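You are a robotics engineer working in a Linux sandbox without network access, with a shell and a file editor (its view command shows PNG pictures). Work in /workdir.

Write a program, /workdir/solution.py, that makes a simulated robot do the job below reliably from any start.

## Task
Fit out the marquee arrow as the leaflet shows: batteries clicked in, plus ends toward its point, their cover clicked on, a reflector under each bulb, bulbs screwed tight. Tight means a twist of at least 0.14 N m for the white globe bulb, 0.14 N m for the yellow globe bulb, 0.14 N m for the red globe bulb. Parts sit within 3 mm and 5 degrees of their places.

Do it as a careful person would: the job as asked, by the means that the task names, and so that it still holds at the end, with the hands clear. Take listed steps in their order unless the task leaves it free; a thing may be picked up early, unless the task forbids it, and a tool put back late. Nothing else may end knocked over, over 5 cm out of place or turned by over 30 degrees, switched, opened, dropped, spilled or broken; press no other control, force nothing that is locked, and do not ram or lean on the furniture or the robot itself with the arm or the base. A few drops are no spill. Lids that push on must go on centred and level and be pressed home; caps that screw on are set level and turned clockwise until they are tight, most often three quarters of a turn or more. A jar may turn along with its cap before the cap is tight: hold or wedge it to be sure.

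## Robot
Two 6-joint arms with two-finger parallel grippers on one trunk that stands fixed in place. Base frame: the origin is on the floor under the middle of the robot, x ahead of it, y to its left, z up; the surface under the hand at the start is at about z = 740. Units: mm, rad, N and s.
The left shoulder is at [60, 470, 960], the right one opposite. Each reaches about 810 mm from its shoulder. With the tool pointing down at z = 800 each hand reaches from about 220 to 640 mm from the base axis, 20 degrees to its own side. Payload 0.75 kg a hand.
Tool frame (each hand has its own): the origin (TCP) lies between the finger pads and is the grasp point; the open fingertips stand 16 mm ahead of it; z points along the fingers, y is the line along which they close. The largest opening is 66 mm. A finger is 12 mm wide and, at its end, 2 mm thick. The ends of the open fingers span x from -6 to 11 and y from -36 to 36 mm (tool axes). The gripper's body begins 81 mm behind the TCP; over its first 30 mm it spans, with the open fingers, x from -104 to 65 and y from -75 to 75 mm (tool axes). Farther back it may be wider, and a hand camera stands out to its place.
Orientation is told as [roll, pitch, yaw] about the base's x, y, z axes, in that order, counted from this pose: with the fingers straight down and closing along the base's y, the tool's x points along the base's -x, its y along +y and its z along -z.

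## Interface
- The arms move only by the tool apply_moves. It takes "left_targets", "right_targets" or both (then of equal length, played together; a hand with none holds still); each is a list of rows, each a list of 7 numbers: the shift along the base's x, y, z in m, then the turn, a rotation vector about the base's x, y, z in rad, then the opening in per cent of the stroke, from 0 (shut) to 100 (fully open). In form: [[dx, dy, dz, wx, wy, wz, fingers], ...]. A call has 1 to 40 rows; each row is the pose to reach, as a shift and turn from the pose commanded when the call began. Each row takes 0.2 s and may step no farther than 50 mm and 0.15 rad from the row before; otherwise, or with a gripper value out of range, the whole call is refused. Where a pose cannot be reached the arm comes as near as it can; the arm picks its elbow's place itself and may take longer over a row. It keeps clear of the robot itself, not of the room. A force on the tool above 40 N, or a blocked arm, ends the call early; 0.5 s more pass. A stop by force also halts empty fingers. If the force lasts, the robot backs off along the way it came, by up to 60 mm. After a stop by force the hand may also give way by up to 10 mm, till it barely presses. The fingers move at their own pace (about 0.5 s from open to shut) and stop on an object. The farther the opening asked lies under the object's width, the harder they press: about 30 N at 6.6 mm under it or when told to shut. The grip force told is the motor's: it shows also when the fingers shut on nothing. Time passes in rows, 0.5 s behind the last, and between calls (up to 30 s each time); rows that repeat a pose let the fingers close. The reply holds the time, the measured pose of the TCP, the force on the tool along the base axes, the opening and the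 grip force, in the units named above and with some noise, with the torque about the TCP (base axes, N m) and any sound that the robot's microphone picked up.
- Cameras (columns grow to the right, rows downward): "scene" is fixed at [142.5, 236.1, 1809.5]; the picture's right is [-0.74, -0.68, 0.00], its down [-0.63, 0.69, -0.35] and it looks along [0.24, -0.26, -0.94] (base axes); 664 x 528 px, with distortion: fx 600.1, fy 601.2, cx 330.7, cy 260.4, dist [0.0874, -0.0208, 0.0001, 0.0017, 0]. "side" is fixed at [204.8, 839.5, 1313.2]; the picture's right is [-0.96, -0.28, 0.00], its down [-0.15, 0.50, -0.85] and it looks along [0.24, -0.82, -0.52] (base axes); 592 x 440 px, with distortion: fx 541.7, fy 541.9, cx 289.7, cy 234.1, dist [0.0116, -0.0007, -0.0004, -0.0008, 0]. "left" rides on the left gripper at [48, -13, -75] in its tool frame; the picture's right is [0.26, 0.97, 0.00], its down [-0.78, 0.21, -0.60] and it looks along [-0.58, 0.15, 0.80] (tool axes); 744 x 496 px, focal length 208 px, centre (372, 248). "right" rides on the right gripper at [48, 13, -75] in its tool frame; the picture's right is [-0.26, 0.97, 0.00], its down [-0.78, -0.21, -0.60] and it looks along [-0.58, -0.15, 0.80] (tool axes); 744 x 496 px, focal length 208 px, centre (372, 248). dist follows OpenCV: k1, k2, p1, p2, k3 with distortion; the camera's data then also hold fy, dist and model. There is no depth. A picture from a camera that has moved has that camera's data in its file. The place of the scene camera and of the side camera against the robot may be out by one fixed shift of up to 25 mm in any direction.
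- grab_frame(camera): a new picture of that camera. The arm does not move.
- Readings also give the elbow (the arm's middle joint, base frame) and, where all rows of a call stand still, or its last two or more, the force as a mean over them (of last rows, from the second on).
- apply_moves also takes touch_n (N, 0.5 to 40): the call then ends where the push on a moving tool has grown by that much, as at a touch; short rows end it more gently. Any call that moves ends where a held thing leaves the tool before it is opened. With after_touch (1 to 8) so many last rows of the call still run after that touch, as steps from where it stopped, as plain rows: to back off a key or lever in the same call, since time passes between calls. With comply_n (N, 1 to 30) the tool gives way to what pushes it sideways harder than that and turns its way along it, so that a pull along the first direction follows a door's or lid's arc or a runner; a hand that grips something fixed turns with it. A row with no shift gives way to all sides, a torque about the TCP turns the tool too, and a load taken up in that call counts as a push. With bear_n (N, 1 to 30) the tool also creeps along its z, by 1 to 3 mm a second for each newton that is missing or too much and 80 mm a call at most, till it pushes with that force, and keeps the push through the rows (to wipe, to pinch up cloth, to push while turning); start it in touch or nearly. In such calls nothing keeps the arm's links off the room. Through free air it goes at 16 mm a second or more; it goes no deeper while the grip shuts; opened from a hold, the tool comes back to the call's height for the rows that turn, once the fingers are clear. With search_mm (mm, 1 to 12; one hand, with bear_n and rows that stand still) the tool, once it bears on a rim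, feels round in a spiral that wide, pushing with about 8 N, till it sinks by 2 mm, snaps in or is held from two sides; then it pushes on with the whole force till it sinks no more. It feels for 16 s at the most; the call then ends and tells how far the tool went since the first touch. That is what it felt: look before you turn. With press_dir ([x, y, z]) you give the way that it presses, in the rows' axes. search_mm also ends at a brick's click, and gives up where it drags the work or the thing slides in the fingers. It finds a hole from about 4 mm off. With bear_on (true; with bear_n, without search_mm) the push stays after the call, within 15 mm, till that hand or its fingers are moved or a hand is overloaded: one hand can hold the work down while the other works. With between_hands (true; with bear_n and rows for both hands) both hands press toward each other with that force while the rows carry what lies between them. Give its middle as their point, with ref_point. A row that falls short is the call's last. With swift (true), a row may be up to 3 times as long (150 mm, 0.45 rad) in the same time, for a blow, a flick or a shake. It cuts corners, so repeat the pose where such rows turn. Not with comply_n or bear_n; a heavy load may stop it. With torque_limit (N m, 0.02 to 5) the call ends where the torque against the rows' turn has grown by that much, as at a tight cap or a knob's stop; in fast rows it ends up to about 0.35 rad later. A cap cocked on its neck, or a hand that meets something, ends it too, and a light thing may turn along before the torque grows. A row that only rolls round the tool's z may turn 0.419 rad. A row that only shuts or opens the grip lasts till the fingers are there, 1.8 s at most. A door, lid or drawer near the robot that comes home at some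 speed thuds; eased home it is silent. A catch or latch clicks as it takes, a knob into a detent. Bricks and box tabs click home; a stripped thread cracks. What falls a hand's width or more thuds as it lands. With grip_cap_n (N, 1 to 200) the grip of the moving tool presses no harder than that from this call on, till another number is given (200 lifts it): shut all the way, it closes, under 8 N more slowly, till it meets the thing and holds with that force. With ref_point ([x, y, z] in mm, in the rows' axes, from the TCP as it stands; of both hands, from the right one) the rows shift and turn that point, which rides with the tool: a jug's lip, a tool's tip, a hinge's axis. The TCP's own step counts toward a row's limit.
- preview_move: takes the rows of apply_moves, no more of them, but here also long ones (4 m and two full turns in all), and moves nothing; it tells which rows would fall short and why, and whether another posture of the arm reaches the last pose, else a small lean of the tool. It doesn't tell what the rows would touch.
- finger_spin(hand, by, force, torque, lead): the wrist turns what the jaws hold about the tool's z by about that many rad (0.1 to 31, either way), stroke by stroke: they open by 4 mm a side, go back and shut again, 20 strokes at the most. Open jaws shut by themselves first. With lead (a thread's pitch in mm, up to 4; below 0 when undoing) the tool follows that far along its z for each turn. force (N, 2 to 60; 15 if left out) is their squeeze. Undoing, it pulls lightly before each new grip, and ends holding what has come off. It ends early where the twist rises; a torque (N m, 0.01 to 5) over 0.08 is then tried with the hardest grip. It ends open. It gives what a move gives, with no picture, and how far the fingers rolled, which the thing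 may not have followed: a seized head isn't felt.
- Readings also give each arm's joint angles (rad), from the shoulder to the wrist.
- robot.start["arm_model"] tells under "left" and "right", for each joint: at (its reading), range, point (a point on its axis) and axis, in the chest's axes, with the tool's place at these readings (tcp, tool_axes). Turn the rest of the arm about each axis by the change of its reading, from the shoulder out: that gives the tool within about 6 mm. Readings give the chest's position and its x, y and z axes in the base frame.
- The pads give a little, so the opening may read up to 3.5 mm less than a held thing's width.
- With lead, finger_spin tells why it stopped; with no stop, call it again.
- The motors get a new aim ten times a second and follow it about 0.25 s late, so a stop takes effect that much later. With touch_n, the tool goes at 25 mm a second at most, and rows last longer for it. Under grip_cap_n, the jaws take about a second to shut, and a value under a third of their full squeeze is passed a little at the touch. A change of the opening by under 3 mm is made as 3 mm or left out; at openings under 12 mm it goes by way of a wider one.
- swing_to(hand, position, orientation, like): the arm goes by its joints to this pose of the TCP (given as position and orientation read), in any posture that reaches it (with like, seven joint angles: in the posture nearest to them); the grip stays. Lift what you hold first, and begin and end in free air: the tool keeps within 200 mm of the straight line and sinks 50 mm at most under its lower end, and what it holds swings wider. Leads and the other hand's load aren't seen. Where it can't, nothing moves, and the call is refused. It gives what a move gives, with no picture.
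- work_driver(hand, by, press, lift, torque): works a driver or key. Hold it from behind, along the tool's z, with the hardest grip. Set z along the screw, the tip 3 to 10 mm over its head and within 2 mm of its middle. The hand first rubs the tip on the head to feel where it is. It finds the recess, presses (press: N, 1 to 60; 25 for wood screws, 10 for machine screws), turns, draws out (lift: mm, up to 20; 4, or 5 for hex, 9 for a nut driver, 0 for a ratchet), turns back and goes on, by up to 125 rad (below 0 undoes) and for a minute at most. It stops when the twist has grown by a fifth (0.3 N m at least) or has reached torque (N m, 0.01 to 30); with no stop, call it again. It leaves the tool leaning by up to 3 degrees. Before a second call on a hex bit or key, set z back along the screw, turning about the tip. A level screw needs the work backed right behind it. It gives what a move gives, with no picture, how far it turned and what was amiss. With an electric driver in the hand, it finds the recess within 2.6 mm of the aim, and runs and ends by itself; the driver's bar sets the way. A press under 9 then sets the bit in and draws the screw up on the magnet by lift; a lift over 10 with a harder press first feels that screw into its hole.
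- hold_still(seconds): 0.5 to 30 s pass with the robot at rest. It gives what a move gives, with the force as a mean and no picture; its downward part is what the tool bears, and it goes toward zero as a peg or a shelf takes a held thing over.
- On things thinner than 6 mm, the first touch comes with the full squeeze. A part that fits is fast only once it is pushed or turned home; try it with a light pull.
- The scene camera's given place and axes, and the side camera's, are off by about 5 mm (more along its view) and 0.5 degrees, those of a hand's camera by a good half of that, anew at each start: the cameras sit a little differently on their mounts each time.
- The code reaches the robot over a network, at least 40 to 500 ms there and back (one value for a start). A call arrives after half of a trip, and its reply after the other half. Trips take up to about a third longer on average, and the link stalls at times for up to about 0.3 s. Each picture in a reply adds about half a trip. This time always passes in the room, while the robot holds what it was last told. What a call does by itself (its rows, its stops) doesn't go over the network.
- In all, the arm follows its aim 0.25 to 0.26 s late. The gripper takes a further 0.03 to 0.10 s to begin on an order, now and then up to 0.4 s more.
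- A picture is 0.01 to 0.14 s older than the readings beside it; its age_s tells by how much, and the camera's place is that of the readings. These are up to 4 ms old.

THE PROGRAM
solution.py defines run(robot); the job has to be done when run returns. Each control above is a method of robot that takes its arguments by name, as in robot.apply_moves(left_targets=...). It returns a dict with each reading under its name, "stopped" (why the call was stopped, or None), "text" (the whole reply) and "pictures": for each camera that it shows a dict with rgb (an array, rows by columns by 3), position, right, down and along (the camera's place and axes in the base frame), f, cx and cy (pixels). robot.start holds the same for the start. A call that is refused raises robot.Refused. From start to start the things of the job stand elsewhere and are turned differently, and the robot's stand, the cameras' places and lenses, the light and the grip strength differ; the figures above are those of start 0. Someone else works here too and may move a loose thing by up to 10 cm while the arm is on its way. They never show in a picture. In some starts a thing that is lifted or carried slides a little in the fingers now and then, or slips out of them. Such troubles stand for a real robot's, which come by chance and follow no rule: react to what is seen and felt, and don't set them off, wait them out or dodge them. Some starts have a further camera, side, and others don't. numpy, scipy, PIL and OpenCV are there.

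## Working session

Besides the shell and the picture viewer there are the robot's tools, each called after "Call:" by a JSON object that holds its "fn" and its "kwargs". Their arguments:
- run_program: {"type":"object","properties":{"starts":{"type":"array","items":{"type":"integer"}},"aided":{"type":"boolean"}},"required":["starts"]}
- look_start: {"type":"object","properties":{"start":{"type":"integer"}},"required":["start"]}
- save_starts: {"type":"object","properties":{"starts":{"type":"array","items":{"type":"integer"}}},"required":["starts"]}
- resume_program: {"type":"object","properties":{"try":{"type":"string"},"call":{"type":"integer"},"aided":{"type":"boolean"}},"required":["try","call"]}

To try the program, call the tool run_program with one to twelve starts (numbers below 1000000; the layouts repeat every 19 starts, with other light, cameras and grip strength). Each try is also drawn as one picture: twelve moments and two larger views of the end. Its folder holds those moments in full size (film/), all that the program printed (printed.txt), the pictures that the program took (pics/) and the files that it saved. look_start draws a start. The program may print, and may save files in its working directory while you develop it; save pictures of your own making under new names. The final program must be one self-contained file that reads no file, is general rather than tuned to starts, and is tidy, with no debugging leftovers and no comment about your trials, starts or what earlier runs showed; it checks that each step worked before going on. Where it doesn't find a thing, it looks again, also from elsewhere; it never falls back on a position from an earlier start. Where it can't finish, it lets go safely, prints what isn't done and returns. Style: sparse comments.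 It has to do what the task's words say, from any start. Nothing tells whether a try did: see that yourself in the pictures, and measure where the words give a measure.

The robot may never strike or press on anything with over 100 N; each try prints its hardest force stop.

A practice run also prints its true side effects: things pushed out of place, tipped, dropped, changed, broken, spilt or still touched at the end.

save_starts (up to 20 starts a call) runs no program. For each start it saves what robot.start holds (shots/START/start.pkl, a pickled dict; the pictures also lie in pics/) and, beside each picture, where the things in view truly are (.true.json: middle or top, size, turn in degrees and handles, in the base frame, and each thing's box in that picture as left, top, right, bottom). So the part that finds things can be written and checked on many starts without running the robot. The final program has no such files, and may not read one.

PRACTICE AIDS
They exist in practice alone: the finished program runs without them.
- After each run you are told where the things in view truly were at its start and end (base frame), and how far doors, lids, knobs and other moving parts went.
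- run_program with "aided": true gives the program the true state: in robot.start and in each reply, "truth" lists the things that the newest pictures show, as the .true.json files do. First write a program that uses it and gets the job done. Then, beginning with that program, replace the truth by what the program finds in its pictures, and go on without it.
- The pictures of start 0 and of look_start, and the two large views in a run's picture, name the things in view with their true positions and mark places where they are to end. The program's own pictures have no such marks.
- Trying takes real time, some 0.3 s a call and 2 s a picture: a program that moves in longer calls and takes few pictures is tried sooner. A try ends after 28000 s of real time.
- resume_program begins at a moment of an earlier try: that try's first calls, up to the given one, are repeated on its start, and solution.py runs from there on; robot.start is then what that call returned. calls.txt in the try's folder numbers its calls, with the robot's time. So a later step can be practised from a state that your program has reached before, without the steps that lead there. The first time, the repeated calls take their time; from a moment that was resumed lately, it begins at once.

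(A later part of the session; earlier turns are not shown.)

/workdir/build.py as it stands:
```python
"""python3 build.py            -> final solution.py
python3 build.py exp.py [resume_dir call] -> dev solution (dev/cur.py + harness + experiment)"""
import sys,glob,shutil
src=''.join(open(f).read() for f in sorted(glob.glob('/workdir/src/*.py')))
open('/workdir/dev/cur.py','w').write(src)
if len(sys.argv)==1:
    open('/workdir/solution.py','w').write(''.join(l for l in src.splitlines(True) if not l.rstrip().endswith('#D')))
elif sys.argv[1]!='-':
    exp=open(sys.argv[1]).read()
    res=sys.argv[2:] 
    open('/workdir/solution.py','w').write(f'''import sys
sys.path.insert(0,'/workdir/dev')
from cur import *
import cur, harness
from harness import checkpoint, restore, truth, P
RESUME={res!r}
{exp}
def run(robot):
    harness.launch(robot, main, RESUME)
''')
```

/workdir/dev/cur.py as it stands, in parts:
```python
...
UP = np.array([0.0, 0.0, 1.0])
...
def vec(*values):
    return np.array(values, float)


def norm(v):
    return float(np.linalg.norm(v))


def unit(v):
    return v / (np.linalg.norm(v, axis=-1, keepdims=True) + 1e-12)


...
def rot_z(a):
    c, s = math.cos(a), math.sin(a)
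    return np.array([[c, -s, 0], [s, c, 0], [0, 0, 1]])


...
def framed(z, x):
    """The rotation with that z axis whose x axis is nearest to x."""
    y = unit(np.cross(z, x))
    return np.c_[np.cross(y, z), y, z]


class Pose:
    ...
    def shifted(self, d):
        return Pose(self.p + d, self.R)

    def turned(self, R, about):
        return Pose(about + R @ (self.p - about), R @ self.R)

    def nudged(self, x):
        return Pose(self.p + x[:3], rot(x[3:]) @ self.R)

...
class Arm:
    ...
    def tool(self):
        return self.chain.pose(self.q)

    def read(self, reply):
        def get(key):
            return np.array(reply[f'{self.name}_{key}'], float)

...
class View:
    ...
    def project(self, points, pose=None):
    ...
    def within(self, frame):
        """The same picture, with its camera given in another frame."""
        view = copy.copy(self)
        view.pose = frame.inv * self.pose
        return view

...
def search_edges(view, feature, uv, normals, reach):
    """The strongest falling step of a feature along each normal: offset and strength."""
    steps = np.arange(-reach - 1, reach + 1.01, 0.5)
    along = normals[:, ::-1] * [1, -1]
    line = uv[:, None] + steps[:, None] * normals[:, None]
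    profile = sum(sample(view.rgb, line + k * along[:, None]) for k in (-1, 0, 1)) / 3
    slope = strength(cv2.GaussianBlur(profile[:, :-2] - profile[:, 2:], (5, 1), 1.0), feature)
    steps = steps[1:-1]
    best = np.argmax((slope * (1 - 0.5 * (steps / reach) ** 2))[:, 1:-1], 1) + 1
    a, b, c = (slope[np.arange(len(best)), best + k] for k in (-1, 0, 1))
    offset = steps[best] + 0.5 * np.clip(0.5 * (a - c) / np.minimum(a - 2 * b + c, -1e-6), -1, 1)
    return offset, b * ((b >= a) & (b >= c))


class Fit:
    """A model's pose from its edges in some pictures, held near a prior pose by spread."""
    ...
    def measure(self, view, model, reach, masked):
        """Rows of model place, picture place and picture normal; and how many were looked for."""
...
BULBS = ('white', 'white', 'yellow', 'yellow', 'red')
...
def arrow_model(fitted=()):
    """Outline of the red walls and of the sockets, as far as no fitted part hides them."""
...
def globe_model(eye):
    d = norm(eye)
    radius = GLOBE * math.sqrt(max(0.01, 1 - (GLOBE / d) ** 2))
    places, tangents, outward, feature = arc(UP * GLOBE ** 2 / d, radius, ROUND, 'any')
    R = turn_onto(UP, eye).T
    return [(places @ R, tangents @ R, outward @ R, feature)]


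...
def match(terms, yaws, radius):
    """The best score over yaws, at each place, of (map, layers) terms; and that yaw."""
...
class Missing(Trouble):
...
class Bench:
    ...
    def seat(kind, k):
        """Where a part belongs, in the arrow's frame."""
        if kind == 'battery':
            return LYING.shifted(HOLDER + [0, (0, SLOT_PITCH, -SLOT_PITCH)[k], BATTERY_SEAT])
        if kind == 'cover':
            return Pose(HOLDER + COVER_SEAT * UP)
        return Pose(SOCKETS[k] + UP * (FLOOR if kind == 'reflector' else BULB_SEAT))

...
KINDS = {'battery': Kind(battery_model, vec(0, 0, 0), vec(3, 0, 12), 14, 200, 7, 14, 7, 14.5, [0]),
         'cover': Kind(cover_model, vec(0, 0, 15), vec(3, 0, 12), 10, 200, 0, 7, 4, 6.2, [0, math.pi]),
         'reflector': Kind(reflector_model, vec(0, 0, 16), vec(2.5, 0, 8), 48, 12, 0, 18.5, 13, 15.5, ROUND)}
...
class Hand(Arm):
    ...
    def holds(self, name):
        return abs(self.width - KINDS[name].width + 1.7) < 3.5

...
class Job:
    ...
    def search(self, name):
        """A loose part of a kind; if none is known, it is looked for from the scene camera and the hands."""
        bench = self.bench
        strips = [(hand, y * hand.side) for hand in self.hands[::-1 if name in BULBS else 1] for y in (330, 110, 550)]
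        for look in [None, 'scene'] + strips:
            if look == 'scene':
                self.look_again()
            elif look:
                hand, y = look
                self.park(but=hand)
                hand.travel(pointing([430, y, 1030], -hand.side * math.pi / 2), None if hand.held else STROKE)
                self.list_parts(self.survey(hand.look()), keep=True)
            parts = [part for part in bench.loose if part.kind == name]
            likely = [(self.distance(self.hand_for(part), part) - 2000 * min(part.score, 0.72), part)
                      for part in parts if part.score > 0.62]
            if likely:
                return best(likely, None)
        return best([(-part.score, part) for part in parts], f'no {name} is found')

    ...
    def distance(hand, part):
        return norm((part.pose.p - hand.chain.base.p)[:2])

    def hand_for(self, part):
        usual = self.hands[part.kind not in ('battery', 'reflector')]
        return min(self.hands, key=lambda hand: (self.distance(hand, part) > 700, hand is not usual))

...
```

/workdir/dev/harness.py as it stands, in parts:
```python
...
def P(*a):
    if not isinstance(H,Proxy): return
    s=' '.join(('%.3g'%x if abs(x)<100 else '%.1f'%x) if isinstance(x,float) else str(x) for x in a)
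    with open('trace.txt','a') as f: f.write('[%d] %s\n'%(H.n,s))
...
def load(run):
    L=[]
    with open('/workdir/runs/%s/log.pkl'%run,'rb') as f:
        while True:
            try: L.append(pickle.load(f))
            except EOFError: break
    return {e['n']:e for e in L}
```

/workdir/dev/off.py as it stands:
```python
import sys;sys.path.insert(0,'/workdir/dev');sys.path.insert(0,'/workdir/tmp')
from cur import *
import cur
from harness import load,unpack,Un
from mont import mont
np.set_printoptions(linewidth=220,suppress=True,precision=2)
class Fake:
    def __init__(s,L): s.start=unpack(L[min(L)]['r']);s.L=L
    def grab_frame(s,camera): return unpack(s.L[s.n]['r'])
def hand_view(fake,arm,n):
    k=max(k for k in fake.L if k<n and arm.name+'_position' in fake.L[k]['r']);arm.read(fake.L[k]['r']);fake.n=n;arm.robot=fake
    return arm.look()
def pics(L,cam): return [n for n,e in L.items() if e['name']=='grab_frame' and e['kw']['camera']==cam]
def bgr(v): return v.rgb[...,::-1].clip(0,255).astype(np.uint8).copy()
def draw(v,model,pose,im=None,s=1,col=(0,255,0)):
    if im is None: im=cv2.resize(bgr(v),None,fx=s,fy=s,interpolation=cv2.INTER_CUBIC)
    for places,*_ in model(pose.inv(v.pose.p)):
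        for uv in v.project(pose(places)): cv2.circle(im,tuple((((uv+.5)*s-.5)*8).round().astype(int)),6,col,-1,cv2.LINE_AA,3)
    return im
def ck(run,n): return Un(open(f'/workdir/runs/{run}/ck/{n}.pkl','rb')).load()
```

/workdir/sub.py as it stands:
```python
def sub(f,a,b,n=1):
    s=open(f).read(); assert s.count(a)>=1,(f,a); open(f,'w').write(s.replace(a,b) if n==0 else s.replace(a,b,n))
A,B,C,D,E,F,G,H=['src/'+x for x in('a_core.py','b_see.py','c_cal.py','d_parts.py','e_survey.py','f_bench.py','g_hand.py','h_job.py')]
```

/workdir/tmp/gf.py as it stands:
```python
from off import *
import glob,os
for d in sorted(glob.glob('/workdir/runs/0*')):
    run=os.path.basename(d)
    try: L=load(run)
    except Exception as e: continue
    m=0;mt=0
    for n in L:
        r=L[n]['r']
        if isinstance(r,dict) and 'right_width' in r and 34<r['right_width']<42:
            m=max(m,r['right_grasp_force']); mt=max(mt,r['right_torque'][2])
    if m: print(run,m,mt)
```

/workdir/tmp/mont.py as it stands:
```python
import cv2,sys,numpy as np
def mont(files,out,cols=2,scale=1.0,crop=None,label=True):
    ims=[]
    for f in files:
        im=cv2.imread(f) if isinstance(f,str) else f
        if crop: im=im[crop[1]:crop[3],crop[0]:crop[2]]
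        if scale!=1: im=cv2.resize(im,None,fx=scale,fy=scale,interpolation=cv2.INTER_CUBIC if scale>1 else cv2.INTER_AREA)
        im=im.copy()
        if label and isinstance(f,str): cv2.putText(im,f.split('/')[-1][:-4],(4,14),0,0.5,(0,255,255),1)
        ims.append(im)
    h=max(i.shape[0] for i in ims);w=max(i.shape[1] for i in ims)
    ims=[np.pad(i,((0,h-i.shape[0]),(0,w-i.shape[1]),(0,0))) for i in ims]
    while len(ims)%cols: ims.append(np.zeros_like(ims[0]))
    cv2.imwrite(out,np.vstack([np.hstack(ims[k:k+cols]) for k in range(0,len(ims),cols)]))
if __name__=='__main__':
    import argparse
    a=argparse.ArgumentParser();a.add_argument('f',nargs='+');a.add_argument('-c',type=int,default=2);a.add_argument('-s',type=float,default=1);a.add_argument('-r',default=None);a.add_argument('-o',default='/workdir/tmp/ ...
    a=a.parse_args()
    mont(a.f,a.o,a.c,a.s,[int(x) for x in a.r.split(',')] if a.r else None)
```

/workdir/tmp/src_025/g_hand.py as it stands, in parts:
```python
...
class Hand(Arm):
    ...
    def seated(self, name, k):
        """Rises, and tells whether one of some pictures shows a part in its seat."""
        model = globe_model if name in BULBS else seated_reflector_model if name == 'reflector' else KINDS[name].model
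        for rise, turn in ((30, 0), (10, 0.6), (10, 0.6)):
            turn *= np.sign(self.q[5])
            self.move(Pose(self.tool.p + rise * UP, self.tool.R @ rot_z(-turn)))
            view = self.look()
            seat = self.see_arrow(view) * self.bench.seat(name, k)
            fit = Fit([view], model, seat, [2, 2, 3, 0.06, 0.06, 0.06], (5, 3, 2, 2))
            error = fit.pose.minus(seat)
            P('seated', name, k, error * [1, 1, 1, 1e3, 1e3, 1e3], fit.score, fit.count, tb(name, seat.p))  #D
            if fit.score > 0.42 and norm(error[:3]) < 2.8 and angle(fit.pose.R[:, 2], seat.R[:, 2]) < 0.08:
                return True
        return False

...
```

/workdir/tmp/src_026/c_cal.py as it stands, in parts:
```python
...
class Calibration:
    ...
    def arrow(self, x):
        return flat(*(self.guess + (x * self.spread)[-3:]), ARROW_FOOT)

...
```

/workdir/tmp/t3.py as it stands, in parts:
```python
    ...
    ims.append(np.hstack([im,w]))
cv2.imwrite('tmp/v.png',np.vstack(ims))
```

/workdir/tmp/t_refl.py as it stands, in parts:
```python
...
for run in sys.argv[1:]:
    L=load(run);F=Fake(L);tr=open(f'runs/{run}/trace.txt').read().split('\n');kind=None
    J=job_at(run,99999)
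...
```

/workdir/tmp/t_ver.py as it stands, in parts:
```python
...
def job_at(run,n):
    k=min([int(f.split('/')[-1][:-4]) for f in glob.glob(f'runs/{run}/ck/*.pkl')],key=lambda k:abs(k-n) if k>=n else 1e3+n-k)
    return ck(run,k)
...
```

Call:
{"fn": "resume_program", "kwargs": {"try": "029_start8", "call": 400, "aided": true}}

```text
start 8: the program ran to its end; ended at 1057 s after 240 calls; force stops 0; side effects: none; picture: runs/030_start8/film.png
truly, at the start (base frame, mm): red marquee arrow middle [448.0, -83.0, 752.0], turned -166.0 degrees; silver reflector middle [419.0, 329.0, 752.0], turned 94.0 degrees; silver reflector middle [425.0, 251.0, 752.0], turned 94.0 degrees; silver reflector middle [430.0, 173.0, 752.0], turned 94.0 degrees; silver reflector middle [548.0, 322.0, 752.0], turned -94.0 degrees; silver reflector middle [564.0, 199.0, 752.0], turned -61.0 degrees; green battery middle [335.0, 315.0, 751.0], turned -86.0 degrees; green battery middle [340.0, 245.0, 751.0], turned 94.0 degrees; green battery middle [345.0, 176.0, 751.0], turned -86.0 degrees; battery cover middle [375.0, -371.0, 754.0], turned 37.0 degrees; white globe bulb middle [461.0, -449.0, 775.0], turned 97.0 degrees; white globe bulb middle [537.0, -325.0, 775.0], turned 97.0 degrees; yellow globe bulb middle [554.0, -472.0, 775.0], turned 97.0 degrees; yellow globe bulb middle [451.0, -369.0, 775.0], turned 97.0 degrees; red globe bulb middle [625.0, -283.0, 755.0], turned -1.0 degrees; reflector tray middle [450.0, 253.0, 746.0], turned -86.0 degrees
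truly, at the end (base frame, mm): red marquee arrow middle [396.0, -72.0, 752.0], turned 179.0 degrees; silver reflector middle [465.0, -72.0, 753.0], turned 4.0 degrees; silver reflector middle [393.0, -72.0, 753.0], turned 4.0 degrees; silver reflector middle [285.0, -70.0, 753.0], turned 84.0 degrees; silver reflector middle [339.0, -116.0, 753.0], turned -135.0 degrees; silver reflector middle [340.0, -25.0, 753.0], turned -61.0 degrees; green battery middle [534.0, -74.0, 756.0], turned 179.0 degrees; green battery middle [534.0, -92.0, 756.0], turned 179.0 degrees; green battery middle [534.0, -56.0, 756.0], turned 180.0 degrees; battery cover middle [534.0, -74.0, 769.0], turned -1.0 degrees; white globe bulb middle [460.0, -449.0, 775.0], turned 97.0 degrees; white globe bulb middle [535.0, -325.0, 775.0], turned 97.0 degrees; yellow globe bulb middle [340.0, -116.0, 781.0], turned -53.0 degrees; yellow globe bulb middle [341.0, -26.0, 781.0], turned -50.0 degrees; red globe bulb middle [618.0, -240.0, 755.0], turned -163.0 degrees; bulb tray middle [455.0, -409.0, 749.0], turned -83.0 degrees
Trying again: the reflector is not seen in the hand
Trying again: the fingers missed the red
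Trying again: the red is not where it was seen
Trying again: the red is not where it was seen
```

```bash
cd /workdir; W=170 ./trc 030_start8 | grep -v "listed [wy]" | head -90
```

```text
[400] checkpoint ('reflector', 4)
[402] scene arrow (array([396.25, -68.15, 3.11]), 0.6596858638743456) had [396.34 -68.02 3.11] TRUE [397, -67, 752] y178 t0
[402] trays [-0.79 0.53 3.13] [-0.13 0.05 -0.]
[402] listed red [633. -283. 758.] 0.751 TRUE [625, -283, 755] y-1 t69
[402] listed reflector [343. 118. 740.] 0.528 TRUE [348, 119, 757] y74 t24
[404] listed red [633. -283. 758.] 0.751 TRUE [625, -283, 755] y-1 t69
[404] listed reflector [343. 118. 740.] 0.528 TRUE [348, 119, 757] y74 t24
[406] listed red [633. -283. 758.] 0.751 TRUE [625, -283, 755] y-1 t69
[406] listed reflector [343. 118. 740.] 0.528 TRUE [348, 119, 757] y74 t24
[408] listed red [633. -283. 758.] 0.751 TRUE [625, -283, 755] y-1 t69
[408] listed reflector [343. 118. 740.] 0.528 TRUE [348, 119, 757] y74 t24
[411] listed red [633. -283. 758.] 0.751 TRUE [625, -283, 755] y-1 t69
[411] listed reflector [343. 118. 740.] 0.528 TRUE [348, 119, 757] y74 t24
[413] listed red [633. -283. 758.] 0.751 TRUE [625, -283, 755] y-1 t69
[413] listed reflector [343. 118. 740.] 0.528 TRUE [348, 119, 757] y74 t24
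[415] listed red [633. -283. 758.] 0.751 TRUE [625, -283, 755] y-1 t69
[415] listed reflector [343. 118. 740.] 0.528 TRUE [348, 119, 757] y74 t24
[418] inspect reflector [345.85 121.3 749.62] [0.03 -0.41 0.91] from [2.84 3.25 9.62] 0.833 45 TRUE [348, 119, 757] y74 t24
[418] grasp [346.45 112.37 772.23] slant 0.0561 axis in hand [-0.43 -0. -0.9] True
[421] near [-0.21 -0.66 -1.91] 0.542 26
[425] settled [-0.19 -0.78 0.82]
[426] gripped 47.4 9.3 [1. -0.06 0.91]
[428] held [4.42 -0.18 29.62] [-0.35 0.01 -0.94] moved [-5.35 0.99 6.38 2.15 -100.98 -0.87] 0.378 17
[428] TROUBLE the reflector is not seen in the hand
[428] checkpoint trouble
[431] scene arrow (array([396.21, -68.19, 3.11]), 0.6675392670157068) had [396.25 -68.15 3.11] TRUE [397, -67, 752] y178 t0
[431] trays [-0.11 0.16 -0.] [0.04 -0.12 0.]
[431] listed red [632. -283. 758.] 0.696 TRUE [625, -283, 755] y-1 t69
[433] held [9.27 0.13 20.13] [-0.43 -0.01 -0.9] moved [-0.5 1.3 -3.1 -17.56 -10.47 8.8] 0.514 19
[433] arrow [0.23 0.17 0.29 1.76 -0.26 0.92] 0.811 184
[435] held [8.8 0.09 20.95] [-0.43 -0.01 -0.9] moved [-0.47 -0.05 0.82 -2.4 -4.24 1.21] 0.789 30
[435] arrow [-0.13 0.18 0.43 1.88 0.22 0.55] 0.757 165
[437] peck 0 [-0.25 0.07 12.45] [-2.8 6.9 2.9]
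[438] set [0.56 -0.38 1.75] [-2.6 6.1 2.5]
[442] arrow [0.3 -0.17 0.52 2.34 -0.24 0.13] 0.788 193
[442] seated reflector 4 [0.87 -0.59 -0.49 0.04 0.99 -0.01] 0.556 40 TRUE [286, -63, 753] y82 t0
[442] checkpoint ('red', 4)
[445] globe [631.16 -288.33 755.09] from [-0.73 -5.37 -3.41] 0.5 18 TRUE [625, -283, 755] y-1 t69
[445] axis [0.63 -0.71 0.31] 71.7 9.79
[447] globe [629.58 -289.3 756.23] from [-1.58 -0.96 1.13] 0.694 25 TRUE [625, -283, 755] y-1 t69
[447] axis [0.63 -0.71 0.31] 71.7 16.3
[447] grasp [629.82 -287.48 760.05] slant 0.3 axis in hand [-0.96 -0.29 -0.07] False
[450] near [-0.76 -0.74 1.34] 0.537 29
[451] settled [-1.08 -0.15 -0.45]
[452] gripped 34.5 12.1 [-1.92 -2.37 -3.36]
[453] TROUBLE the fingers missed the red
[453] checkpoint trouble
[456] scene arrow (array([396.13, -68.11, 3.11]), 0.7021276595744681) had [396.62 -68.01 3.11] TRUE [397, -67, 752] y178 t0
[456] trays [0.07 -2.04 -0.] [-0.02 0.06 0.]
[456] listed red [629. -287. 759.] 0.768 TRUE [623, -284, 755] y4 t69
[458] globe [629.79 -289.4 754.92] from [0.46 -2.44 -3.59] 0.639 23 TRUE [623, -284, 755] y4 t69
[458] axis [0.63 -0.71 0.31] 71.7 8.8
[460] globe [627.99 -290.02 756.19] from [-1.79 -0.62 1.27] 0.667 24 TRUE [623, -284, 755] y4 t69
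[460] axis [0.62 -0.74 0.27] 74.4 12
[462] globe [629.4 -290.72 756.12] from [-0.39 -1.32 1.21] 0.667 24 TRUE [623, -284, 755] y4 t69
[462] axis [0.62 -0.74 0.27] 74.4 25.3
[462] grasp [628.53 -288.62 759.7] slant 0.3 axis in hand [-0.95 -0.32 -0.05] False
[465] near [-0.12 -0.62 0.47] 0.37 20
[465] TROUBLE the red is not where it was seen
[465] checkpoint trouble
[468] scene arrow (array([396.1 , -68.14, 3.11]), 0.6888297872340425) had [396.13 -68.11 3.11] TRUE [397, -67, 752] y178 t0
[468] trays [-0.09 1.78 0.] [0.08 0.09 -0.]
[468] listed red [629. -287. 759.] 0.63 TRUE [623, -284, 755] y4 t69
[470] globe [629.38 -289.26 755.53] from [0.39 -2.32 -2.99] 0.611 22 TRUE [623, -284, 755] y4 t69
[470] axis [0.74 -0.64 -0.19] 100.9 8.38
[473] globe [628.06 -289.03 755.5] from [-1.33 0.23 -0.02] 0.611 22 TRUE [623, -284, 755] y4 t69
[473] axis [0.63 -0.71 0.31] 71.7 7.29
[475] globe [628.62 -290.15 756.49] from [-0.77 -0.89 0.96] 0.694 25 TRUE [623, -284, 755] y4 t69
[475] axis [0.63 -0.71 0.31] 71.7 16.5
[477] globe [629.58 -290.64 755.42] from [0.2 -1.38 -0.11] 0.667 24 TRUE [623, -284, 755] y4 t69
[477] axis [0.6 -0.7 0.39] 67.3 28.8
[477] grasp [628.08 -288.53 760.3] slant 0.3 axis in hand [-0.95 -0.32 -0.08] False
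[480] near [-0.27 -0.85 0.97] 0.667 36
[486] settled [0.15 -0.11 0.62]
[487] gripped 35.4 12.3 [-0.48 1.52 -0.69]
[489] held [-1.64 0.26 5.22] [-0.93 -0.33 -0.14] moved [-0.31 1.34 0.54 2.54 -50.53 12.75] 0.45 18
[489] put down [591.55 -232.6 765.22] 2e-06 [-0.64 0.75 0.14] 10 -3
[497] globe [601.21 -233.75 774.66] from [11.21 -1.75 14.66] 0.25 9 TRUE [618, -240, 755] y-163 t69
[497] TROUBLE the red is not where it was seen
[497] checkpoint trouble
[500] scene arrow (array([396.19, -68.22, 3.11]), 0.6356382978723404) had [396.1 -68.14 3.11] TRUE [397, -67, 752] y178 t0
[500] trays [0. 0.25 -0.] [-0.28 -0.12 -0.]
[500] listed red [618. -235. 758.] 0.731 TRUE [618, -240, 755] y-163 t69
[502] globe [451.56 -369.18 783.83] from [-1.26 -1.21 -0.17] 0.972 35 TRUE [451, -369, 775] y97 t0
[502] grasp [451.56 -369.18 788.83] slant 2e-06 axis in hand [0. 0. -1.] True
[505] near [-0.03 0.12 -0.13] 0.611 22
[506] settled [-0.61 0.43 -0.21]
[507] gripped 36.6 12.9 [-0.96 0.21 -1.54]
[509] held [-0.32 0.16 3.66] [0. 0. -1.] moved [0.55 0.61 0.21 0. 0.05 0.] 0.826 19
[512] held [-0.62 -0.02 4.95] [0. 0. -1.] moved [-0.29 -0.17 1.28 -0. -0. -0.] 0.792 19
```

```bash
cd /workdir; cat > tmp/crop.py <<'E'
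from t_ver import *
import re,sys
run=sys.argv[1];L=load(run);F=Fake(L);tr=open(f'runs/{run}/trace.txt').read().split('\n');ims=[]
for n in map(int,sys.argv[2:]):
    J=job_at(run,n);h=J.hands[L[n]['kw']['camera']=='right'];v=hand_view(F,h,n);S=2.2;model=None;p=h.tool.p
    for l in tr:
        m=re.match(r'\[%d\] (held|globe|inspect \w+) \[([^\]]*)\] (?:\[([^\]]*)\])?'%n,l)
        if m:
            p=np.array(m.group(2).split(),float);z=unit(np.array(m.group(3).split(),float)) if m.group(3) else UP
            pose=Pose(p,framed(z,vec(1,.1,0)));pose=h.tool*pose if m.group(1)=='held' else pose;p=pose.p
            model=globe_model if m.group(1)=='globe' else reflector_model if h.width>43 else battery_model if h.width<20 else bulb_model
            break
    im=draw(v,model,pose,s=S) if model else cv2.resize(bgr(v),None,fx=S,fy=S)
    x,y=(v.project(p)*S).astype(int);r=200
    im=cv2.copyMakeBorder(im,r,r,r,r,0)[y:y+2*r,x:x+2*r].copy()
    cv2.putText(im,str(n),(3,15),0,0.5,(0,255,255),1);ims.append(im)
while len(ims)%3: ims.append(ims[0]*0)
cv2.imwrite('tmp/v.png',np.vstack([np.hstack(ims[i:i+3]) for i in range(0,len(ims),3)]))
E
./py tmp/crop.py 030_start8 428 445 447 465 489 497
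```

```text
(no output)
```

View /workdir/tmp/v.png

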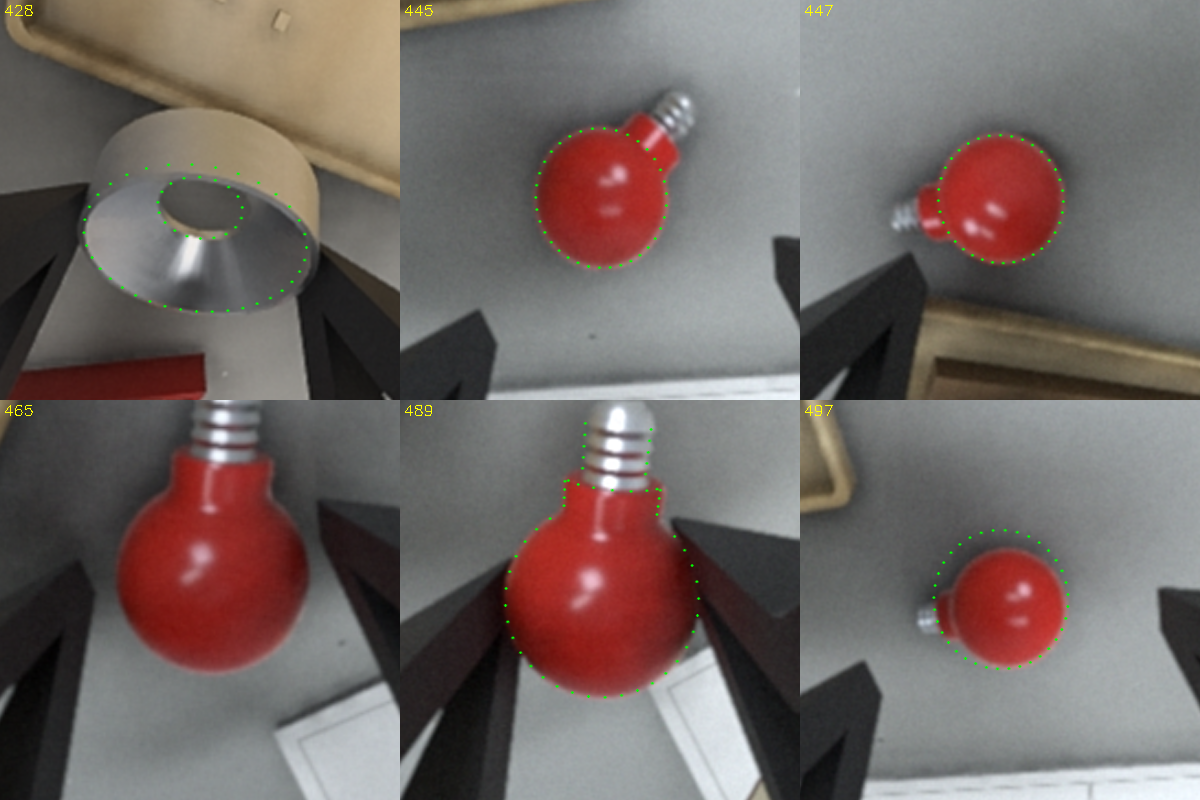

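```bash
cd /workdir; cat > tmp/t5.py <<'E'
from t_ver import *
run='030_start8';L=load(run);F=Fake(L);J=job_at(run,470);h=J.hands[1]
def resid(v,model,pose):
    f=Fit([v],model,pose,[2,2,2,0.05,0.05,0.05],(5,3,2,2))
    pts,total=f.measure(v,model,3,True);r=((v.project(f.pose(pts[:,:3]))-pts[:,3:5])*pts[:,5:]).sum(1)
    print(round(f.score,2),total,f.pose.p,r.round(1))
for n,p in ((445,(631.16,-288.33,755.09)),(447,(629.58,-289.3,756.23)),(465,(629.4,-291,756.5))):
    v=hand_view(F,h,n)
    for feat in ('any','red'):
        resid(v,lambda e:[globe_model(e)[0][:3]+(feat,)],Pose(p))
h=J.hands[0];v=hand_view(F,h,428).within(h.tool)
for p in ((9.3,0,21),(9.77,-1.17,23.24),(9,0,23)):
    resid(v,reflector_model,Pose(p,framed(unit(vec(-.43,0,-.9)),vec(1,0,0))))
E
./py tmp/t5.py
```

```text
0.47 36 [ 631.31 -288.36  754.83] [ 0.2  0.6 -0.   0.4  0.5  0.2 -0.  -0.2  0.1  0.3 -0.4 -0.1 -0.   0.6  0.2  0.1  0.1 -0.  -0.1 -0.1 -0.4 -0.5 -0.2  0.1]
0.5 36 [ 631.39 -288.46  755.09] [ 0.3  1.1  0.2 -0.   0.1 -0.1  0.   0.  -0.4 -0.5  0.6 -0.5  0.1 -0.2 -0.1  0.5  0.   0.1  0.2 -0.  -0.2  0.1 -0.4 -0.4 -0.4  0.  -0.3 -0.2]
0.67 36 [ 629.5  -289.24  756.44] [-0.5 -0.1  0.2 -0.  -0.  -0.1 -0.   0.1  0.1 -0.4 -0.5 -0.5 -0.1  0.  -0.  -0.2 -0.2 -0.1  0.1  0.4  0.   0.2  0.4 -0.  -0.1 -0.5 -0.6 -0.7]
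0.72 36 [ 629.62 -289.25  756.5 ] [-0.5 -0.   0.1  0.1  0.2  0.1 -0.1 -0.2  0.  -0.7  2.1 -0.4  0.1  0.  -0.  -0.2 -0.1  0.4  0.2  0.6 -0.1  0.2 -0.1  0.1 -0.  -0.  -0.  -0.4 -0.  -0.5 -0.4]
0.44 36 [ 629.95 -290.71  756.36] [-0.4  0.   0.6  0.4 -0.4  0.  -0.1 -0.1  0.7 -0.4 -0.4 -0.2  0.   0.4  0.  -0.1  0.2  0.1  0.   0.1 -0.1 -0.4 -0.5]
0.42 36 [ 629.96 -290.74  756.69] [ 0.5 -0.1  0.1  0.  -0.1 -0.1 -1.1 -0.3  0.4  0.3  0.   0.1 -0.1  0.  -0.1 -0.2 -0.2  0.  -0.2 -0.1]
0.38 37 [ 9.08  0.   21.4 ] [-0.3  0.   0.1  2.2  0.3  0.1 -0.1  1.2  0.1  0.4 -0.7  0.7  0.2  0.1 -0.1 -0.1  0.1  0.9  1.5  1.2 -2.5 -2.1  0.1]
0.21 39 [ 9.61 -0.85 22.44] [ 0.1 -0.5 -1.2 -0.1  0.  -1.  -1.4  0.3  1.6 -1.1 -0.5 -0.   0.1 -2.2]
0.39 38 [ 8.13 -0.   23.07] [-0.   0.  -0.   1.6  1.   0.1 -0.  -0.4 -0.1  1.1  0.   0.  -1.4  0.1 -0.   0.3 -0.  -0.1  0.   0.   0.7  1.1  0.8 -2.6 -2.2  0.9]
```

```bash
cd /workdir; cp dev/cur.py tmp/cur_old.py; cat > tmp/e5.py <<'E'
from sub import *
sub(B,"""    steps = steps[1:-1]
    best = np.argmax((slope * (1 - 0.5 * (steps / reach) ** 2))[:, 1:-1], 1) + 1
    a, b, c = (slope[np.arange(len(best)), best + k] for k in (-1, 0, 1))
    offset = steps[best] + 0.5 * np.clip(0.5 * (a - c) / np.minimum(a - 2 * b + c, -1e-6), -1, 1)
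    return offset, b * ((b >= a) & (b >= c))
""","""    steps, a, b, c = steps[2:-2], slope[:, :-2], slope[:, 1:-1], slope[:, 2:]
    crests, offsets = b * ((b >= a) & (b >= c)), steps + 0.25 * (a - c) / np.minimum(a - 2 * b + c, -1e-6)
    chosen = np.arange(len(uv)), np.argmax(crests * (1 - 0.5 * (steps / reach) ** 2), 1)
    return np.clip(offsets[chosen], -reach, reach), crests[chosen]
""")
sub(G,"return abs(self.width - KINDS[name].width + 1.7) < 3.5","return -6.5 < self.width - KINDS[name].width < 2")
E
python3 - <<'E'
import sys;sys.path.insert(0,'/workdir');exec(open('/workdir/tmp/e5.py').read())
E
python3 build.py -; ./py tmp/t5.py | cut -c1-150; cat > tmp/t_edge.py <<'E'
from t_ver import *
import re,sys,collections,cur_old
new=cur.search_edges;old=cur_old.search_edges
R=collections.defaultdict(list)
rng=np.random.default_rng(0)
for run in sys.argv[1:]:
    L=load(run);F=Fake(L);tr=open(f'runs/{run}/trace.txt').read().split('\n');kind=None;J=job_at(run,99999)
    for l in tr:
        m=re.search(r"checkpoint \('(\w+)'",l)
        if m: kind=m.group(1)
        m=re.match(r'\[(\d+)\] (held|globe|inspect \w+) \[([^\]]*)\] (?:\[([^\]]*)\])?.*\] ([\d.]+) (\d+)( TRUE.*)?$',l)
        if not m or float(m.group(5))<0.4 or kind=='cover' or rng.random()<0.4: continue
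        n=int(m.group(1));h=J.hands[L[n]['kw']['camera']=='right'];v=hand_view(F,h,n)
        p=np.array(m.group(3).split(),float);z=unit(np.array(m.group(4).split(),float)) if m.group(4) else UP
        pose=Pose(p,framed(z,vec(1,.1,0)));pose=h.tool*pose if m.group(2)=='held' else pose
        model=globe_model if m.group(2)=='globe' else KINDS[kind].model
        row=[]
        for se in (old,new):
            cur.search_edges=se
            a,b=[Fit([v],model,pose.nudged(s*vec(.7,-.7,.7,0.02,0.02,0)),[2,2,2,0.08,0.08,0.04],(5,3,2,2)) for s in (1,-1)]
            false=max(Fit([v],model,pose.shifted(v.pose.R@vec(*sh,0)),[3,3,3,0.08,0.08,0.04],(5,3,2,2)).score for sh in ((12,0),(0,-12),(-30,-30),(30,-30)))
            row.append((min(a.score,b.score),norm(a.pose.p-b.pose.p),false,norm((a.pose.p+b.pose.p)/2-pose.p)))
        R[m.group(2)[:4],kind if kind not in BULBS else 'bulb'].append(row)
for k,v in R.items():
    v=np.array(v);print(k,len(v),'score p5',np.percentile(v[...,0],5,0),'med',np.median(v[...,0],0),'repeat med',np.median(v[...,1],0),'p90',np.percentile(v[...,1],90,0),'false p95',np.percentile(v[...,2],95,0),'off',np.median(v[...,3],0))
E
./py tmp/t_edge.py 029_start8 029_start25 029_start5 029_start18 029_start11
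```

```text
0.86 36 [ 631.28 -288.33  754.88] [ 0.2  0.6 -0.   0.4  0.5  0.2 -0.  -0.2  0.1 -0.2 -0.2 -1.5  0.4 -2.2 -0.3 -0.  -0.   0.3  0.6 -0.3  0.2  0.3  0.1 
0.81 36 [ 631.27 -288.47  755.38] [ 0.4  1.2  0.2  0.   0.1 -0.   0.1 -0.3  0.1 -0.4 -0.4 -1.6  0.7 -1.5 -0.4  0.1 -0.2 -0.1  0.5  0.1  0.2  1.  -0.2 
0.92 36 [ 629.57 -289.16  756.59] [-0.4 -0.3 -0.   0.3  0.1  0.1  0.   0.1  0.2  0.2 -0.3 -0.5 -0.4 -1.3  2.6 -1.2 -0.1  0.  -0.  -0.2 -0.2 -0.1  0.  
0.86 36 [ 629.66 -289.22  756.57] [-0.4  0.   0.1  0.2  0.3 -0.2  0.1 -0.  -0.1  0.1 -0.7  1.5  2.1 -1.  -0.3  0.1 -0.  -0.  -0.2 -0.1  0.4  0.2  0.6 
0.81 36 [ 629.96 -290.64  756.51] [-0.1  0.3  0.8  0.7 -0.1 -0.1  0.2  0.   0.   1.3  1.1  0.8 -0.9 -0.7 -0.6 -0.4 -0.1  0.3  0.2 -0.1 -0.2  0.3  0.2 
0.69 36 [ 630.02 -290.75  756.67] [-0.2  0.6  0.3  1.1  0.3 -0.1  0.2  0.  -0.2 -0.  -1.1 -1.  -1.  -0.9 -0.4  0.3  0.3  0.2 -0.   0.   1.   0.4 -0.1 
0.51 37 [ 8.97  0.01 21.67] [-0.3 -0.2  0.2  0.1  2.   1.2  0.2  0.  -0.4 -0.2  0.7  1.   0.   0.2 -0.9  0.5  0.1  0.1 -0.1 -0.1  0.1  1.   1.5 -2.   
0.49 37 [ 8.23 -0.03 22.9 ] [-0.1  0.   0.3 -0.   1.7  1.   0.2  0.  -0.4 -0.2  0.8  1.1  0.   0.  -1.4  0.1 -0.1  0.3 -0.1 -0.1 -0.   0.7  1.1  2.   
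0.49 37 [ 8.19 -0.02 22.96] [-0.2  0.   0.3 -0.1  1.7  1.   0.2  0.  -0.3 -0.1  0.8  1.1  0.   0.  -1.4  0.1 -0.   0.2 -0.1 -0.  -0.   0.6  1.1  2.   
('insp', 'battery') 17 score p5 [0.64 0.84] med [0.76 0.92] repeat med [0.81 0.67] p90 [1.34 0.86] false p95 [0.47 0.56] off [0.17 0.36]
('held', 'battery') 48 score p5 [0.43 0.58] med [0.65 0.77] repeat med [0.52 0.36] p90 [1.25 1.18] false p95 [0.33 0.51] off [0.38 0.31]
('held', 'reflector') 48 score p5 [0.43 0.54] med [0.77 0.86] repeat med [0.18 0.13] p90 [0.96 0.79] false p95 [0.15 0.17] off [0.2  0.19]
('insp', 'reflector') 18 score p5 [0.87 0.93] med [0.96 1.  ] repeat med [0.08 0.08] p90 [0.12 0.12] false p95 [0.13 0.14] off [0.13 0.12]
('glob', 'bulb') 28 score p5 [0.72 0.83] med [0.89 0.94] repeat med [0.13 0.12] p90 [0.32 0.29] false p95 [0.27 0.33] off [0.07 0.08]
('held', 'bulb') 47 score p5 [0.63 0.74] med [0.83 0.92] repeat med [0.09 0.07] p90 [0.42 0.34] false p95 [0.36 0.47] off [0.07 0.07]
```

```bash
cd /workdir; cat src/c_cal.py | grep -n "score\|count"; grep -n "score [<>]\|count [<>]" src/[b-h]*.py | grep -v "#D" | cut -c1-150; cat > tmp/t_edge2.py <<'E'
from t_ver import *
import re,sys,collections,cur_old
new=cur.search_edges;old=cur_old.search_edges
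R=collections.defaultdict(list)
rng=np.random.default_rng(0);cur.P=lambda *a:None
for run in sys.argv[1:]:
    L=load(run);F=Fake(L);tr=open(f'runs/{run}/trace.txt').read().split('\n')
    for l in tr:
        m=re.match(r'\[(\d+)\] seated (\w+) (\d) .*\] ([\d.]+) (\d+)( TRUE.*)?$',l)
        if not m: continue
        n=int(m.group(1));J=job_at(run,n);B=J.bench;h=J.hands[L[n]['kw']['camera']=='right'];v=hand_view(F,h,n);name,k=m.group(2),int(m.group(3))
        row=[];row2=[]
        for se in (old,new):
            cur.search_edges=se
            model=arrow_model(B.filled);sp=[6,6,1,0.003,0.003,0.04]
            f=Fit([v],model,B.arrow,sp,(10,6,4,3,2))
            false=max(Fit([v],model,B.arrow.turned(rot_z(t),h.tool.p).shifted([x,y,0]),sp,(5,3,2)).score for x,y,t in ((25,0,0),(0,25,0),(0,0,0.3),(-18,-18,0)))
            row.append((f.score,false))
            mod=globe_model if name in BULBS else seated_reflector_model
            fit=lambda seat:Fit([v],mod,seat,[2,2,3,0.06,0.06,0.06],(5,3,2,2))
            others=[j for j in range(5) if (BULBS[j] if name in BULBS else name,j) not in B.filled and j!=k]
            fs=[fit(f.pose*B.seat(name,j)) for j in others]
            row2.append((fit(f.pose*B.seat(name,k)).score,max([g.score for g in fs if g.total>20]+[0])))
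        R['arrow'].append(row);R['bulb' if name in BULBS else name].append(row2)
for k,v in R.items():
    v=np.array(v);print(k,len(v),'score min',v[...,0].min(0),'med',np.median(v[...,0],0),'false med',np.median(v[...,1],0),'max',v[...,1].max(0))
E
./py tmp/t_edge2.py 029_start8 029_start25 029_start5 029_start18 029_start11 029_start12; ./py tmp/t_sight.py
```

```text
58:        if fit.score > 0.6:
61:        return fit.score > 0.6
76:        scores = sample(redness, view.project(turned + prior.p + draws[:, None, :3])).sum(1)
78:                for k in np.argsort(-scores)[:5]]
79:        fit = max(fits, key=lambda f: f.count)
80:        good = fit.score > 0.6 and fit.count > 80
src/c_cal.py:58:        if fit.score > 0.6:
src/c_cal.py:61:        return fit.score > 0.6
src/c_cal.py:80:        good = fit.score > 0.6 and fit.count > 80
src/d_parts.py:91:    return other if other.count > 1.15 * fit.count + 2 else fit
src/e_survey.py:35:        turn[score > best] = yaw
src/e_survey.py:76:    return max((fit for fit in fits if fit.score > 0.35), key=lambda fit: fit.count, default=None)
src/g_hand.py:88:        if fit.score < 0.55:
src/g_hand.py:95:        if fit.score < 0.45 or fit.count < 30:
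src/g_hand.py:118:        if fit.score < 0.4:
src/g_hand.py:132:        if fit.score < 0.8:
src/g_hand.py:136:        if fit.score < 0.5 or fit.count < 15:
src/g_hand.py:158:            if fit.score < 0.5 or fit.count < 12:
src/g_hand.py:170:            if views[1:] and (score > 5 * len(views) + 2 or (score > 9 and len(views) == 4)):
src/g_hand.py:174:            axis = axis * (score > 6)
src/g_hand.py:260:        if fit.score < 0.4:
src/g_hand.py:502:            if fit.score > 0.36 and norm(fit.pose.p - seat.p) < 2.8 and angle(fit.pose.R[:, 2], UP) < 0.08:
src/g_hand.py:561:        if fit.score < 0.5:
src/h_job.py:101:            yield Part(name, fit.pose if fit.score > 0.6 else pose, eye, 0.5 * score + 0.5 * fit.score - 0.15 * misses)
src/h_job.py:151:                      for part in parts if part.score > 0.62]
arrow 57 score min [0.61 0.65] med [0.76 0.88] false med [0.21 0.25] max [0.62 0.65]
reflector 30 score min [0.43 0.49] med [0.78 0.84] false med [0. 0.] max [0.17 0.18]
bulb 27 score min [0.72 0.81] med [0.89 0.97] false med [0.17 0.22] max [0.33 0.39]
white 71 true [(0, 's16'), (0, 's3'), (0.66, 's1'), (0.66, 's2'), (0.7, 's3'), (0.84, '25:32'), (0.84, '25:617'), (0.84, '25:617'), (0.84, 's4')] 
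   false [(0.63, 's15'), (0.62, 's10'), (0.61, '18:710'), (0.61, '12:32'), (0.61, '11:381'), (0.56, 's13'), (0.56, '25:617'), (0.56, '25:617'), (0.54, 's7')]
yellow 68 true [(0, 's16'), (0, 's4'), (0.51, 's0'), (0.63, 's14'), (0.66, 's3'), (0.71, 's2'), (0.79, '16:32'), (0.81, 's9'), (0.82, 's4')] 
   false [(0, 's9'), (0, 's8'), (0, 's7'), (0, 's6'), (0, 's5'), (0, 's4'), (0, 's3'), (0, 's2'), (0, 's18')]
red 34 true [(0.44, 's15'), (0.74, 's3'), (0.78, '33:32'), (0.78, 's0'), (0.79, '11:32'), (0.79, '11:381'), (0.79, '16:32'), (0.79, '29:331'), (0.79, '8:464')] 
   false [(0.4, 's0'), (0.39, 's3'), (0, 's9'), (0, 's8'), (0, 's7'), (0, 's6'), (0, 's5'), (0, 's4'), (0, 's2')]
reflector 151 true [(0, 's3'), (0, 's3'), (0, 's5'), (0, 's5'), (0.5, 's5'), (0.51, 's9'), (0.55, '8:405'), (0.57, '8:464'), (0.59, '8:406')] 
   false [(0.41, 's2'), (0.41, 's0'), (0.4, 's3'), (0.4, 's10'), (0.39, 's14'), (0.37, 's6'), (0.37, 's13'), (0.37, '8:406'), (0.36, 's8')]
```

```bash
cd /workdir; cat > tmp/e6.py <<'E'
from sub import *
sub(C,"fit.score > 0.6","fit.score > 0.63",0)
sub(G,"if fit.score < 0.55:\n            P('arrow weak'","if fit.score < 0.66:\n            P('arrow weak'")
sub(G,"fit.score < 0.45 or fit.count < 30","fit.score < 0.5 or fit.count < 30")
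sub(G,"if fit.score < 0.8:","if fit.score < 0.88:")
sub(G,"fit.score < 0.5 or fit.count < 15","fit.score < 0.58 or fit.count < 15")
sub(G,"fit.score < 0.5 or fit.count < 12","fit.score < 0.55 or fit.count < 12")
sub(G,"if fit.score < 0.4:\n            raise Missing(part)","if fit.score < 0.45:\n            raise Missing(part)")
sub(G,"fit.score > 0.36 and","fit.score > 0.42 and")
sub(G,"if fit.score < 0.5:\n            bench.begun","if fit.score < 0.55:\n            bench.begun")
sub(H,"""            likely = [(self.distance(self.hand_for(part), part) - 2000 * min(part.score, 0.72), part)
                      for part in parts if part.score > 0.62]
""","""            likely = [(self.distance(self.hand_for(part), part) - 2000 * min(part.score, 0.75), part)
                      for part in parts if part.score > (0.48 if name == 'reflector' else 0.65)]
""")
E
python3 - <<'E'
import sys;sys.path.insert(0,'/workdir');exec(open('/workdir/tmp/e6.py').read())
E
python3 build.py -; W=170 ./trc 030_start8 | grep -E "tighten|turn |stopped" | cut -c1-120; ./py tmp/gf.py | tail -1; W=170 ./trc 029_start8 | awk '/^\[([3-9][0-9]|1[0-9][0-9])\]/' | grep -E "press|lying|peck|checkpoint" | cut -c1-100
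```

```text
[521] turn 5.74 5.74 [0.07 0.07 -3.9] [-4.8 -7.6 3.8] [0.07 -0.23 0.1] 36
[534] turn 5.74 5.74 [-0.46 -1.79 -2.63] [3. 2.5 -6.8] [0.15 -0.03 0.08] 36.3
[545] turn 5.74 5.74 [-0.36 -1.35 -3.] [-5.4 -5.8 2.] [-0.08 0.05 0.09] 36.6
[555] stopped: stopped in row 13 (right hand): the torque grew by the amount asked; the commanded pose is now the measur
[555] turn 5.74 1.49 [-0.09 1.25 -1.05] [1.3 -0.1 0.6] [-0.03 -0.04 -0.25] 37.2
[567] tighten [-0.29 -0.16 0.23 0.23 0.24 0.25 0.24 0.27 0.27 0.28 0.23 0.29] 0.09 -1.27
[594] turn 5.74 5.73 [0.17 -0.32 -3.01] [3.7 5.5 -3.7] [-0.02 -0.11 0.13] 36.9
[607] turn 5.74 5.74 [-0.05 -0.19 -2.95] [5.6 5.1 -4.2] [0.15 0.29 0.05] 36
[618] turn 5.74 5.74 [0.31 -0.1 -3.16] [-1.2 -0.8 0.3] [-0.08 0.06 0.09] 36.9
[629] stopped: stopped in row 13 (right hand): the torque grew by the amount asked; the commanded pose is now the measur
[629] turn 5.74 1.68 [0.35 -0.6 -1.18] [-1.7 -1.3 0.3] [0.06 -0.21 -0.32] 36.9
[635] tighten [-0.22 -0.07 0.03 0.15 0.21 0.39] 0.09 -1.1
030_start8 20.1 0.48
[32] checkpoint ('battery', 0)
[65] peck 0 [-0.12 1.27 7.81] [-0.7 2.1 1.8]
[66] press 4 [-0.25 0.17 7.55] [-3.4 5.4 1.3] False
[67] press 8 [-0.14 0.08 7.03] [2.1 -3.7 2.8] False
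[69] lying -0.0189 7.42 [-1.43 -0.24 7.42]
[80] press 4 [-0.77 1.75 5.28] [-4.1 7.1 1.2] False
[81] press 8 [0.27 0.48 3.43] [3. -2.9 4.] False
[82] press 12 [0.07 0.48 2.63] [-0.9 3.2 8.1] False
[83] press 16 [-2.11 1.28 -1.05] [2.3 -4.6 7.8] True
[84] checkpoint ('battery', 1)
[117] peck 0 [2.5 2.26 8.91] [0.8 -2.7 2.8]
[118] press 4 [-0.89 -2.6 7.91] [-0.9 -0.8 1.1] False
[119] press 8 [-1.29 -2.7 7.41] [-0.7 0.8 4.9] False
[121] lying 0.00682 7.99 [2.33 -0.17 7.99]
[132] press 4 [0.62 0.66 5.2] [-0.4 1.2 0.2] False
[133] press 8 [0.42 0.66 4.4] [-0.5 1.5 3.6] False
[134] press 12 [-0.18 1.16 2.81] [-1. 1.9 7.6] False
[135] press 16 [-0.17 1.38 -2.09] [2.5 -4.1 9.9] True
[136] checkpoint ('battery', 2)
[154] peck 0 [-1.15 0.87 5.4] [0.3 -2.4 5.4]
[155] press 4 [1.15 0.85 5.31] [-1.8 3.4 1.9] False
[156] press 8 [1.05 0.85 5.11] [-1.6 5.7 6.4] False
[158] lying -0.108 6.22 [-1.42 0.43 6.22]
[162] press 4 [1.62 1.74 4.93] [1.9 -1. 4.8] False
[163] press 8 [1.14 1.95 2.33] [3.8 -4.2 5.] False
[165] lying -0.105 4.09 [-1.21 0.53 4.09]
[169] press 4 [2. 2.74 1.75] [-1.7 3.9 4.1] False
[170] press 8 [2.01 2.74 1.25] [-0.1 1.7 8.] False
[172] lying -0.104 3.05 [-1.32 0.47 3.05]
[176] press 4 [2.99 2.95 0.15] [1.7 -3.4 7.3] False
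[177] press 8 [2.8 2.95 -0.14] [0.5 2.4 9.3] False
[179] lying -0.0658 1.88 [-0.49 1.32 1.88]
[190] press 4 [-0.87 1.75 1.5] [-2.8 4.2 1.7] False
[191] press 8 [-0.75 1.16 -0.41] [0.2 0.7 4.1] False
[192] press 12 [-0.65 1.17 -1.02] [-1.6 1.4 7.4] False
[193] press 16 [-0.55 1.17 -1.22] [-1.9 2.5 13.3] False
[194] press 20 [-0.14 0.88 -1.43] [1.7 -4. 17.1] False
[195] press 24 [-0.14 0.88 -1.53] [-2. 3.9 21.9] False
[196] press 28 [-0.14 0.77 -1.92] [-2.1 6.2 25.1] False
[197] press 32 [0.26 0.49 -2.13] [4.8 -5.4 31.1] False
[198] checkpoint ('cover', 0)
```

```bash
cd /workdir; cat > tmp/heard.py <<'E'
from off import *
import sys,re
for run in sys.argv[1:]:
    L=load(run);out=[]
    for n in sorted(L):
        r=L[n]['r']
        if isinstance(r,dict):
            m=re.search(r'.*heard.*',r.get('text',''))
            if m: out.append((n,m.group(0)[:70]))
    print(run,out)
E
./py tmp/heard.py 029_start8 029_start5 029_start11 029_start12 029_start16 029_start18 029_start25 029_start29 029_start33 | sed 's/heard: //g; s/microphone//g'| cut -c1-700
```

```text
029_start8 [(83, 'snap'), (135, 'snap'), (175, 'snap'), (228, 'snap')]
029_start5 [(138, 'snap'), (184, 'snap'), (219, 'snap'), (268, 'snap')]
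029_start11 [(78, 'snap'), (167, 'snap'), (202, 'snap'), (251, 'snap')]
029_start12 [(66, 'snap'), (142, 'snap'), (179, 'snap'), (226, 'snap')]
029_start16 [(83, 'snap'), (114, 'snap'), (224, 'snap'), (263, 'snap')]
029_start18 [(70, 'snap'), (120, 'snap'), (152, 'snap'), (176, 'snap')]
029_start25 [(65, 'snap'), (100, 'snap'), (132, 'snap'), (169, 'snap')]
029_start29 [(115, 'snap'), (187, 'snap'), (223, 'snap'), (298, 'snap')]
029_start33 [(119, 'snap'), (197, 'snap'), (232, 'snap'), (296, 'snap')]
```

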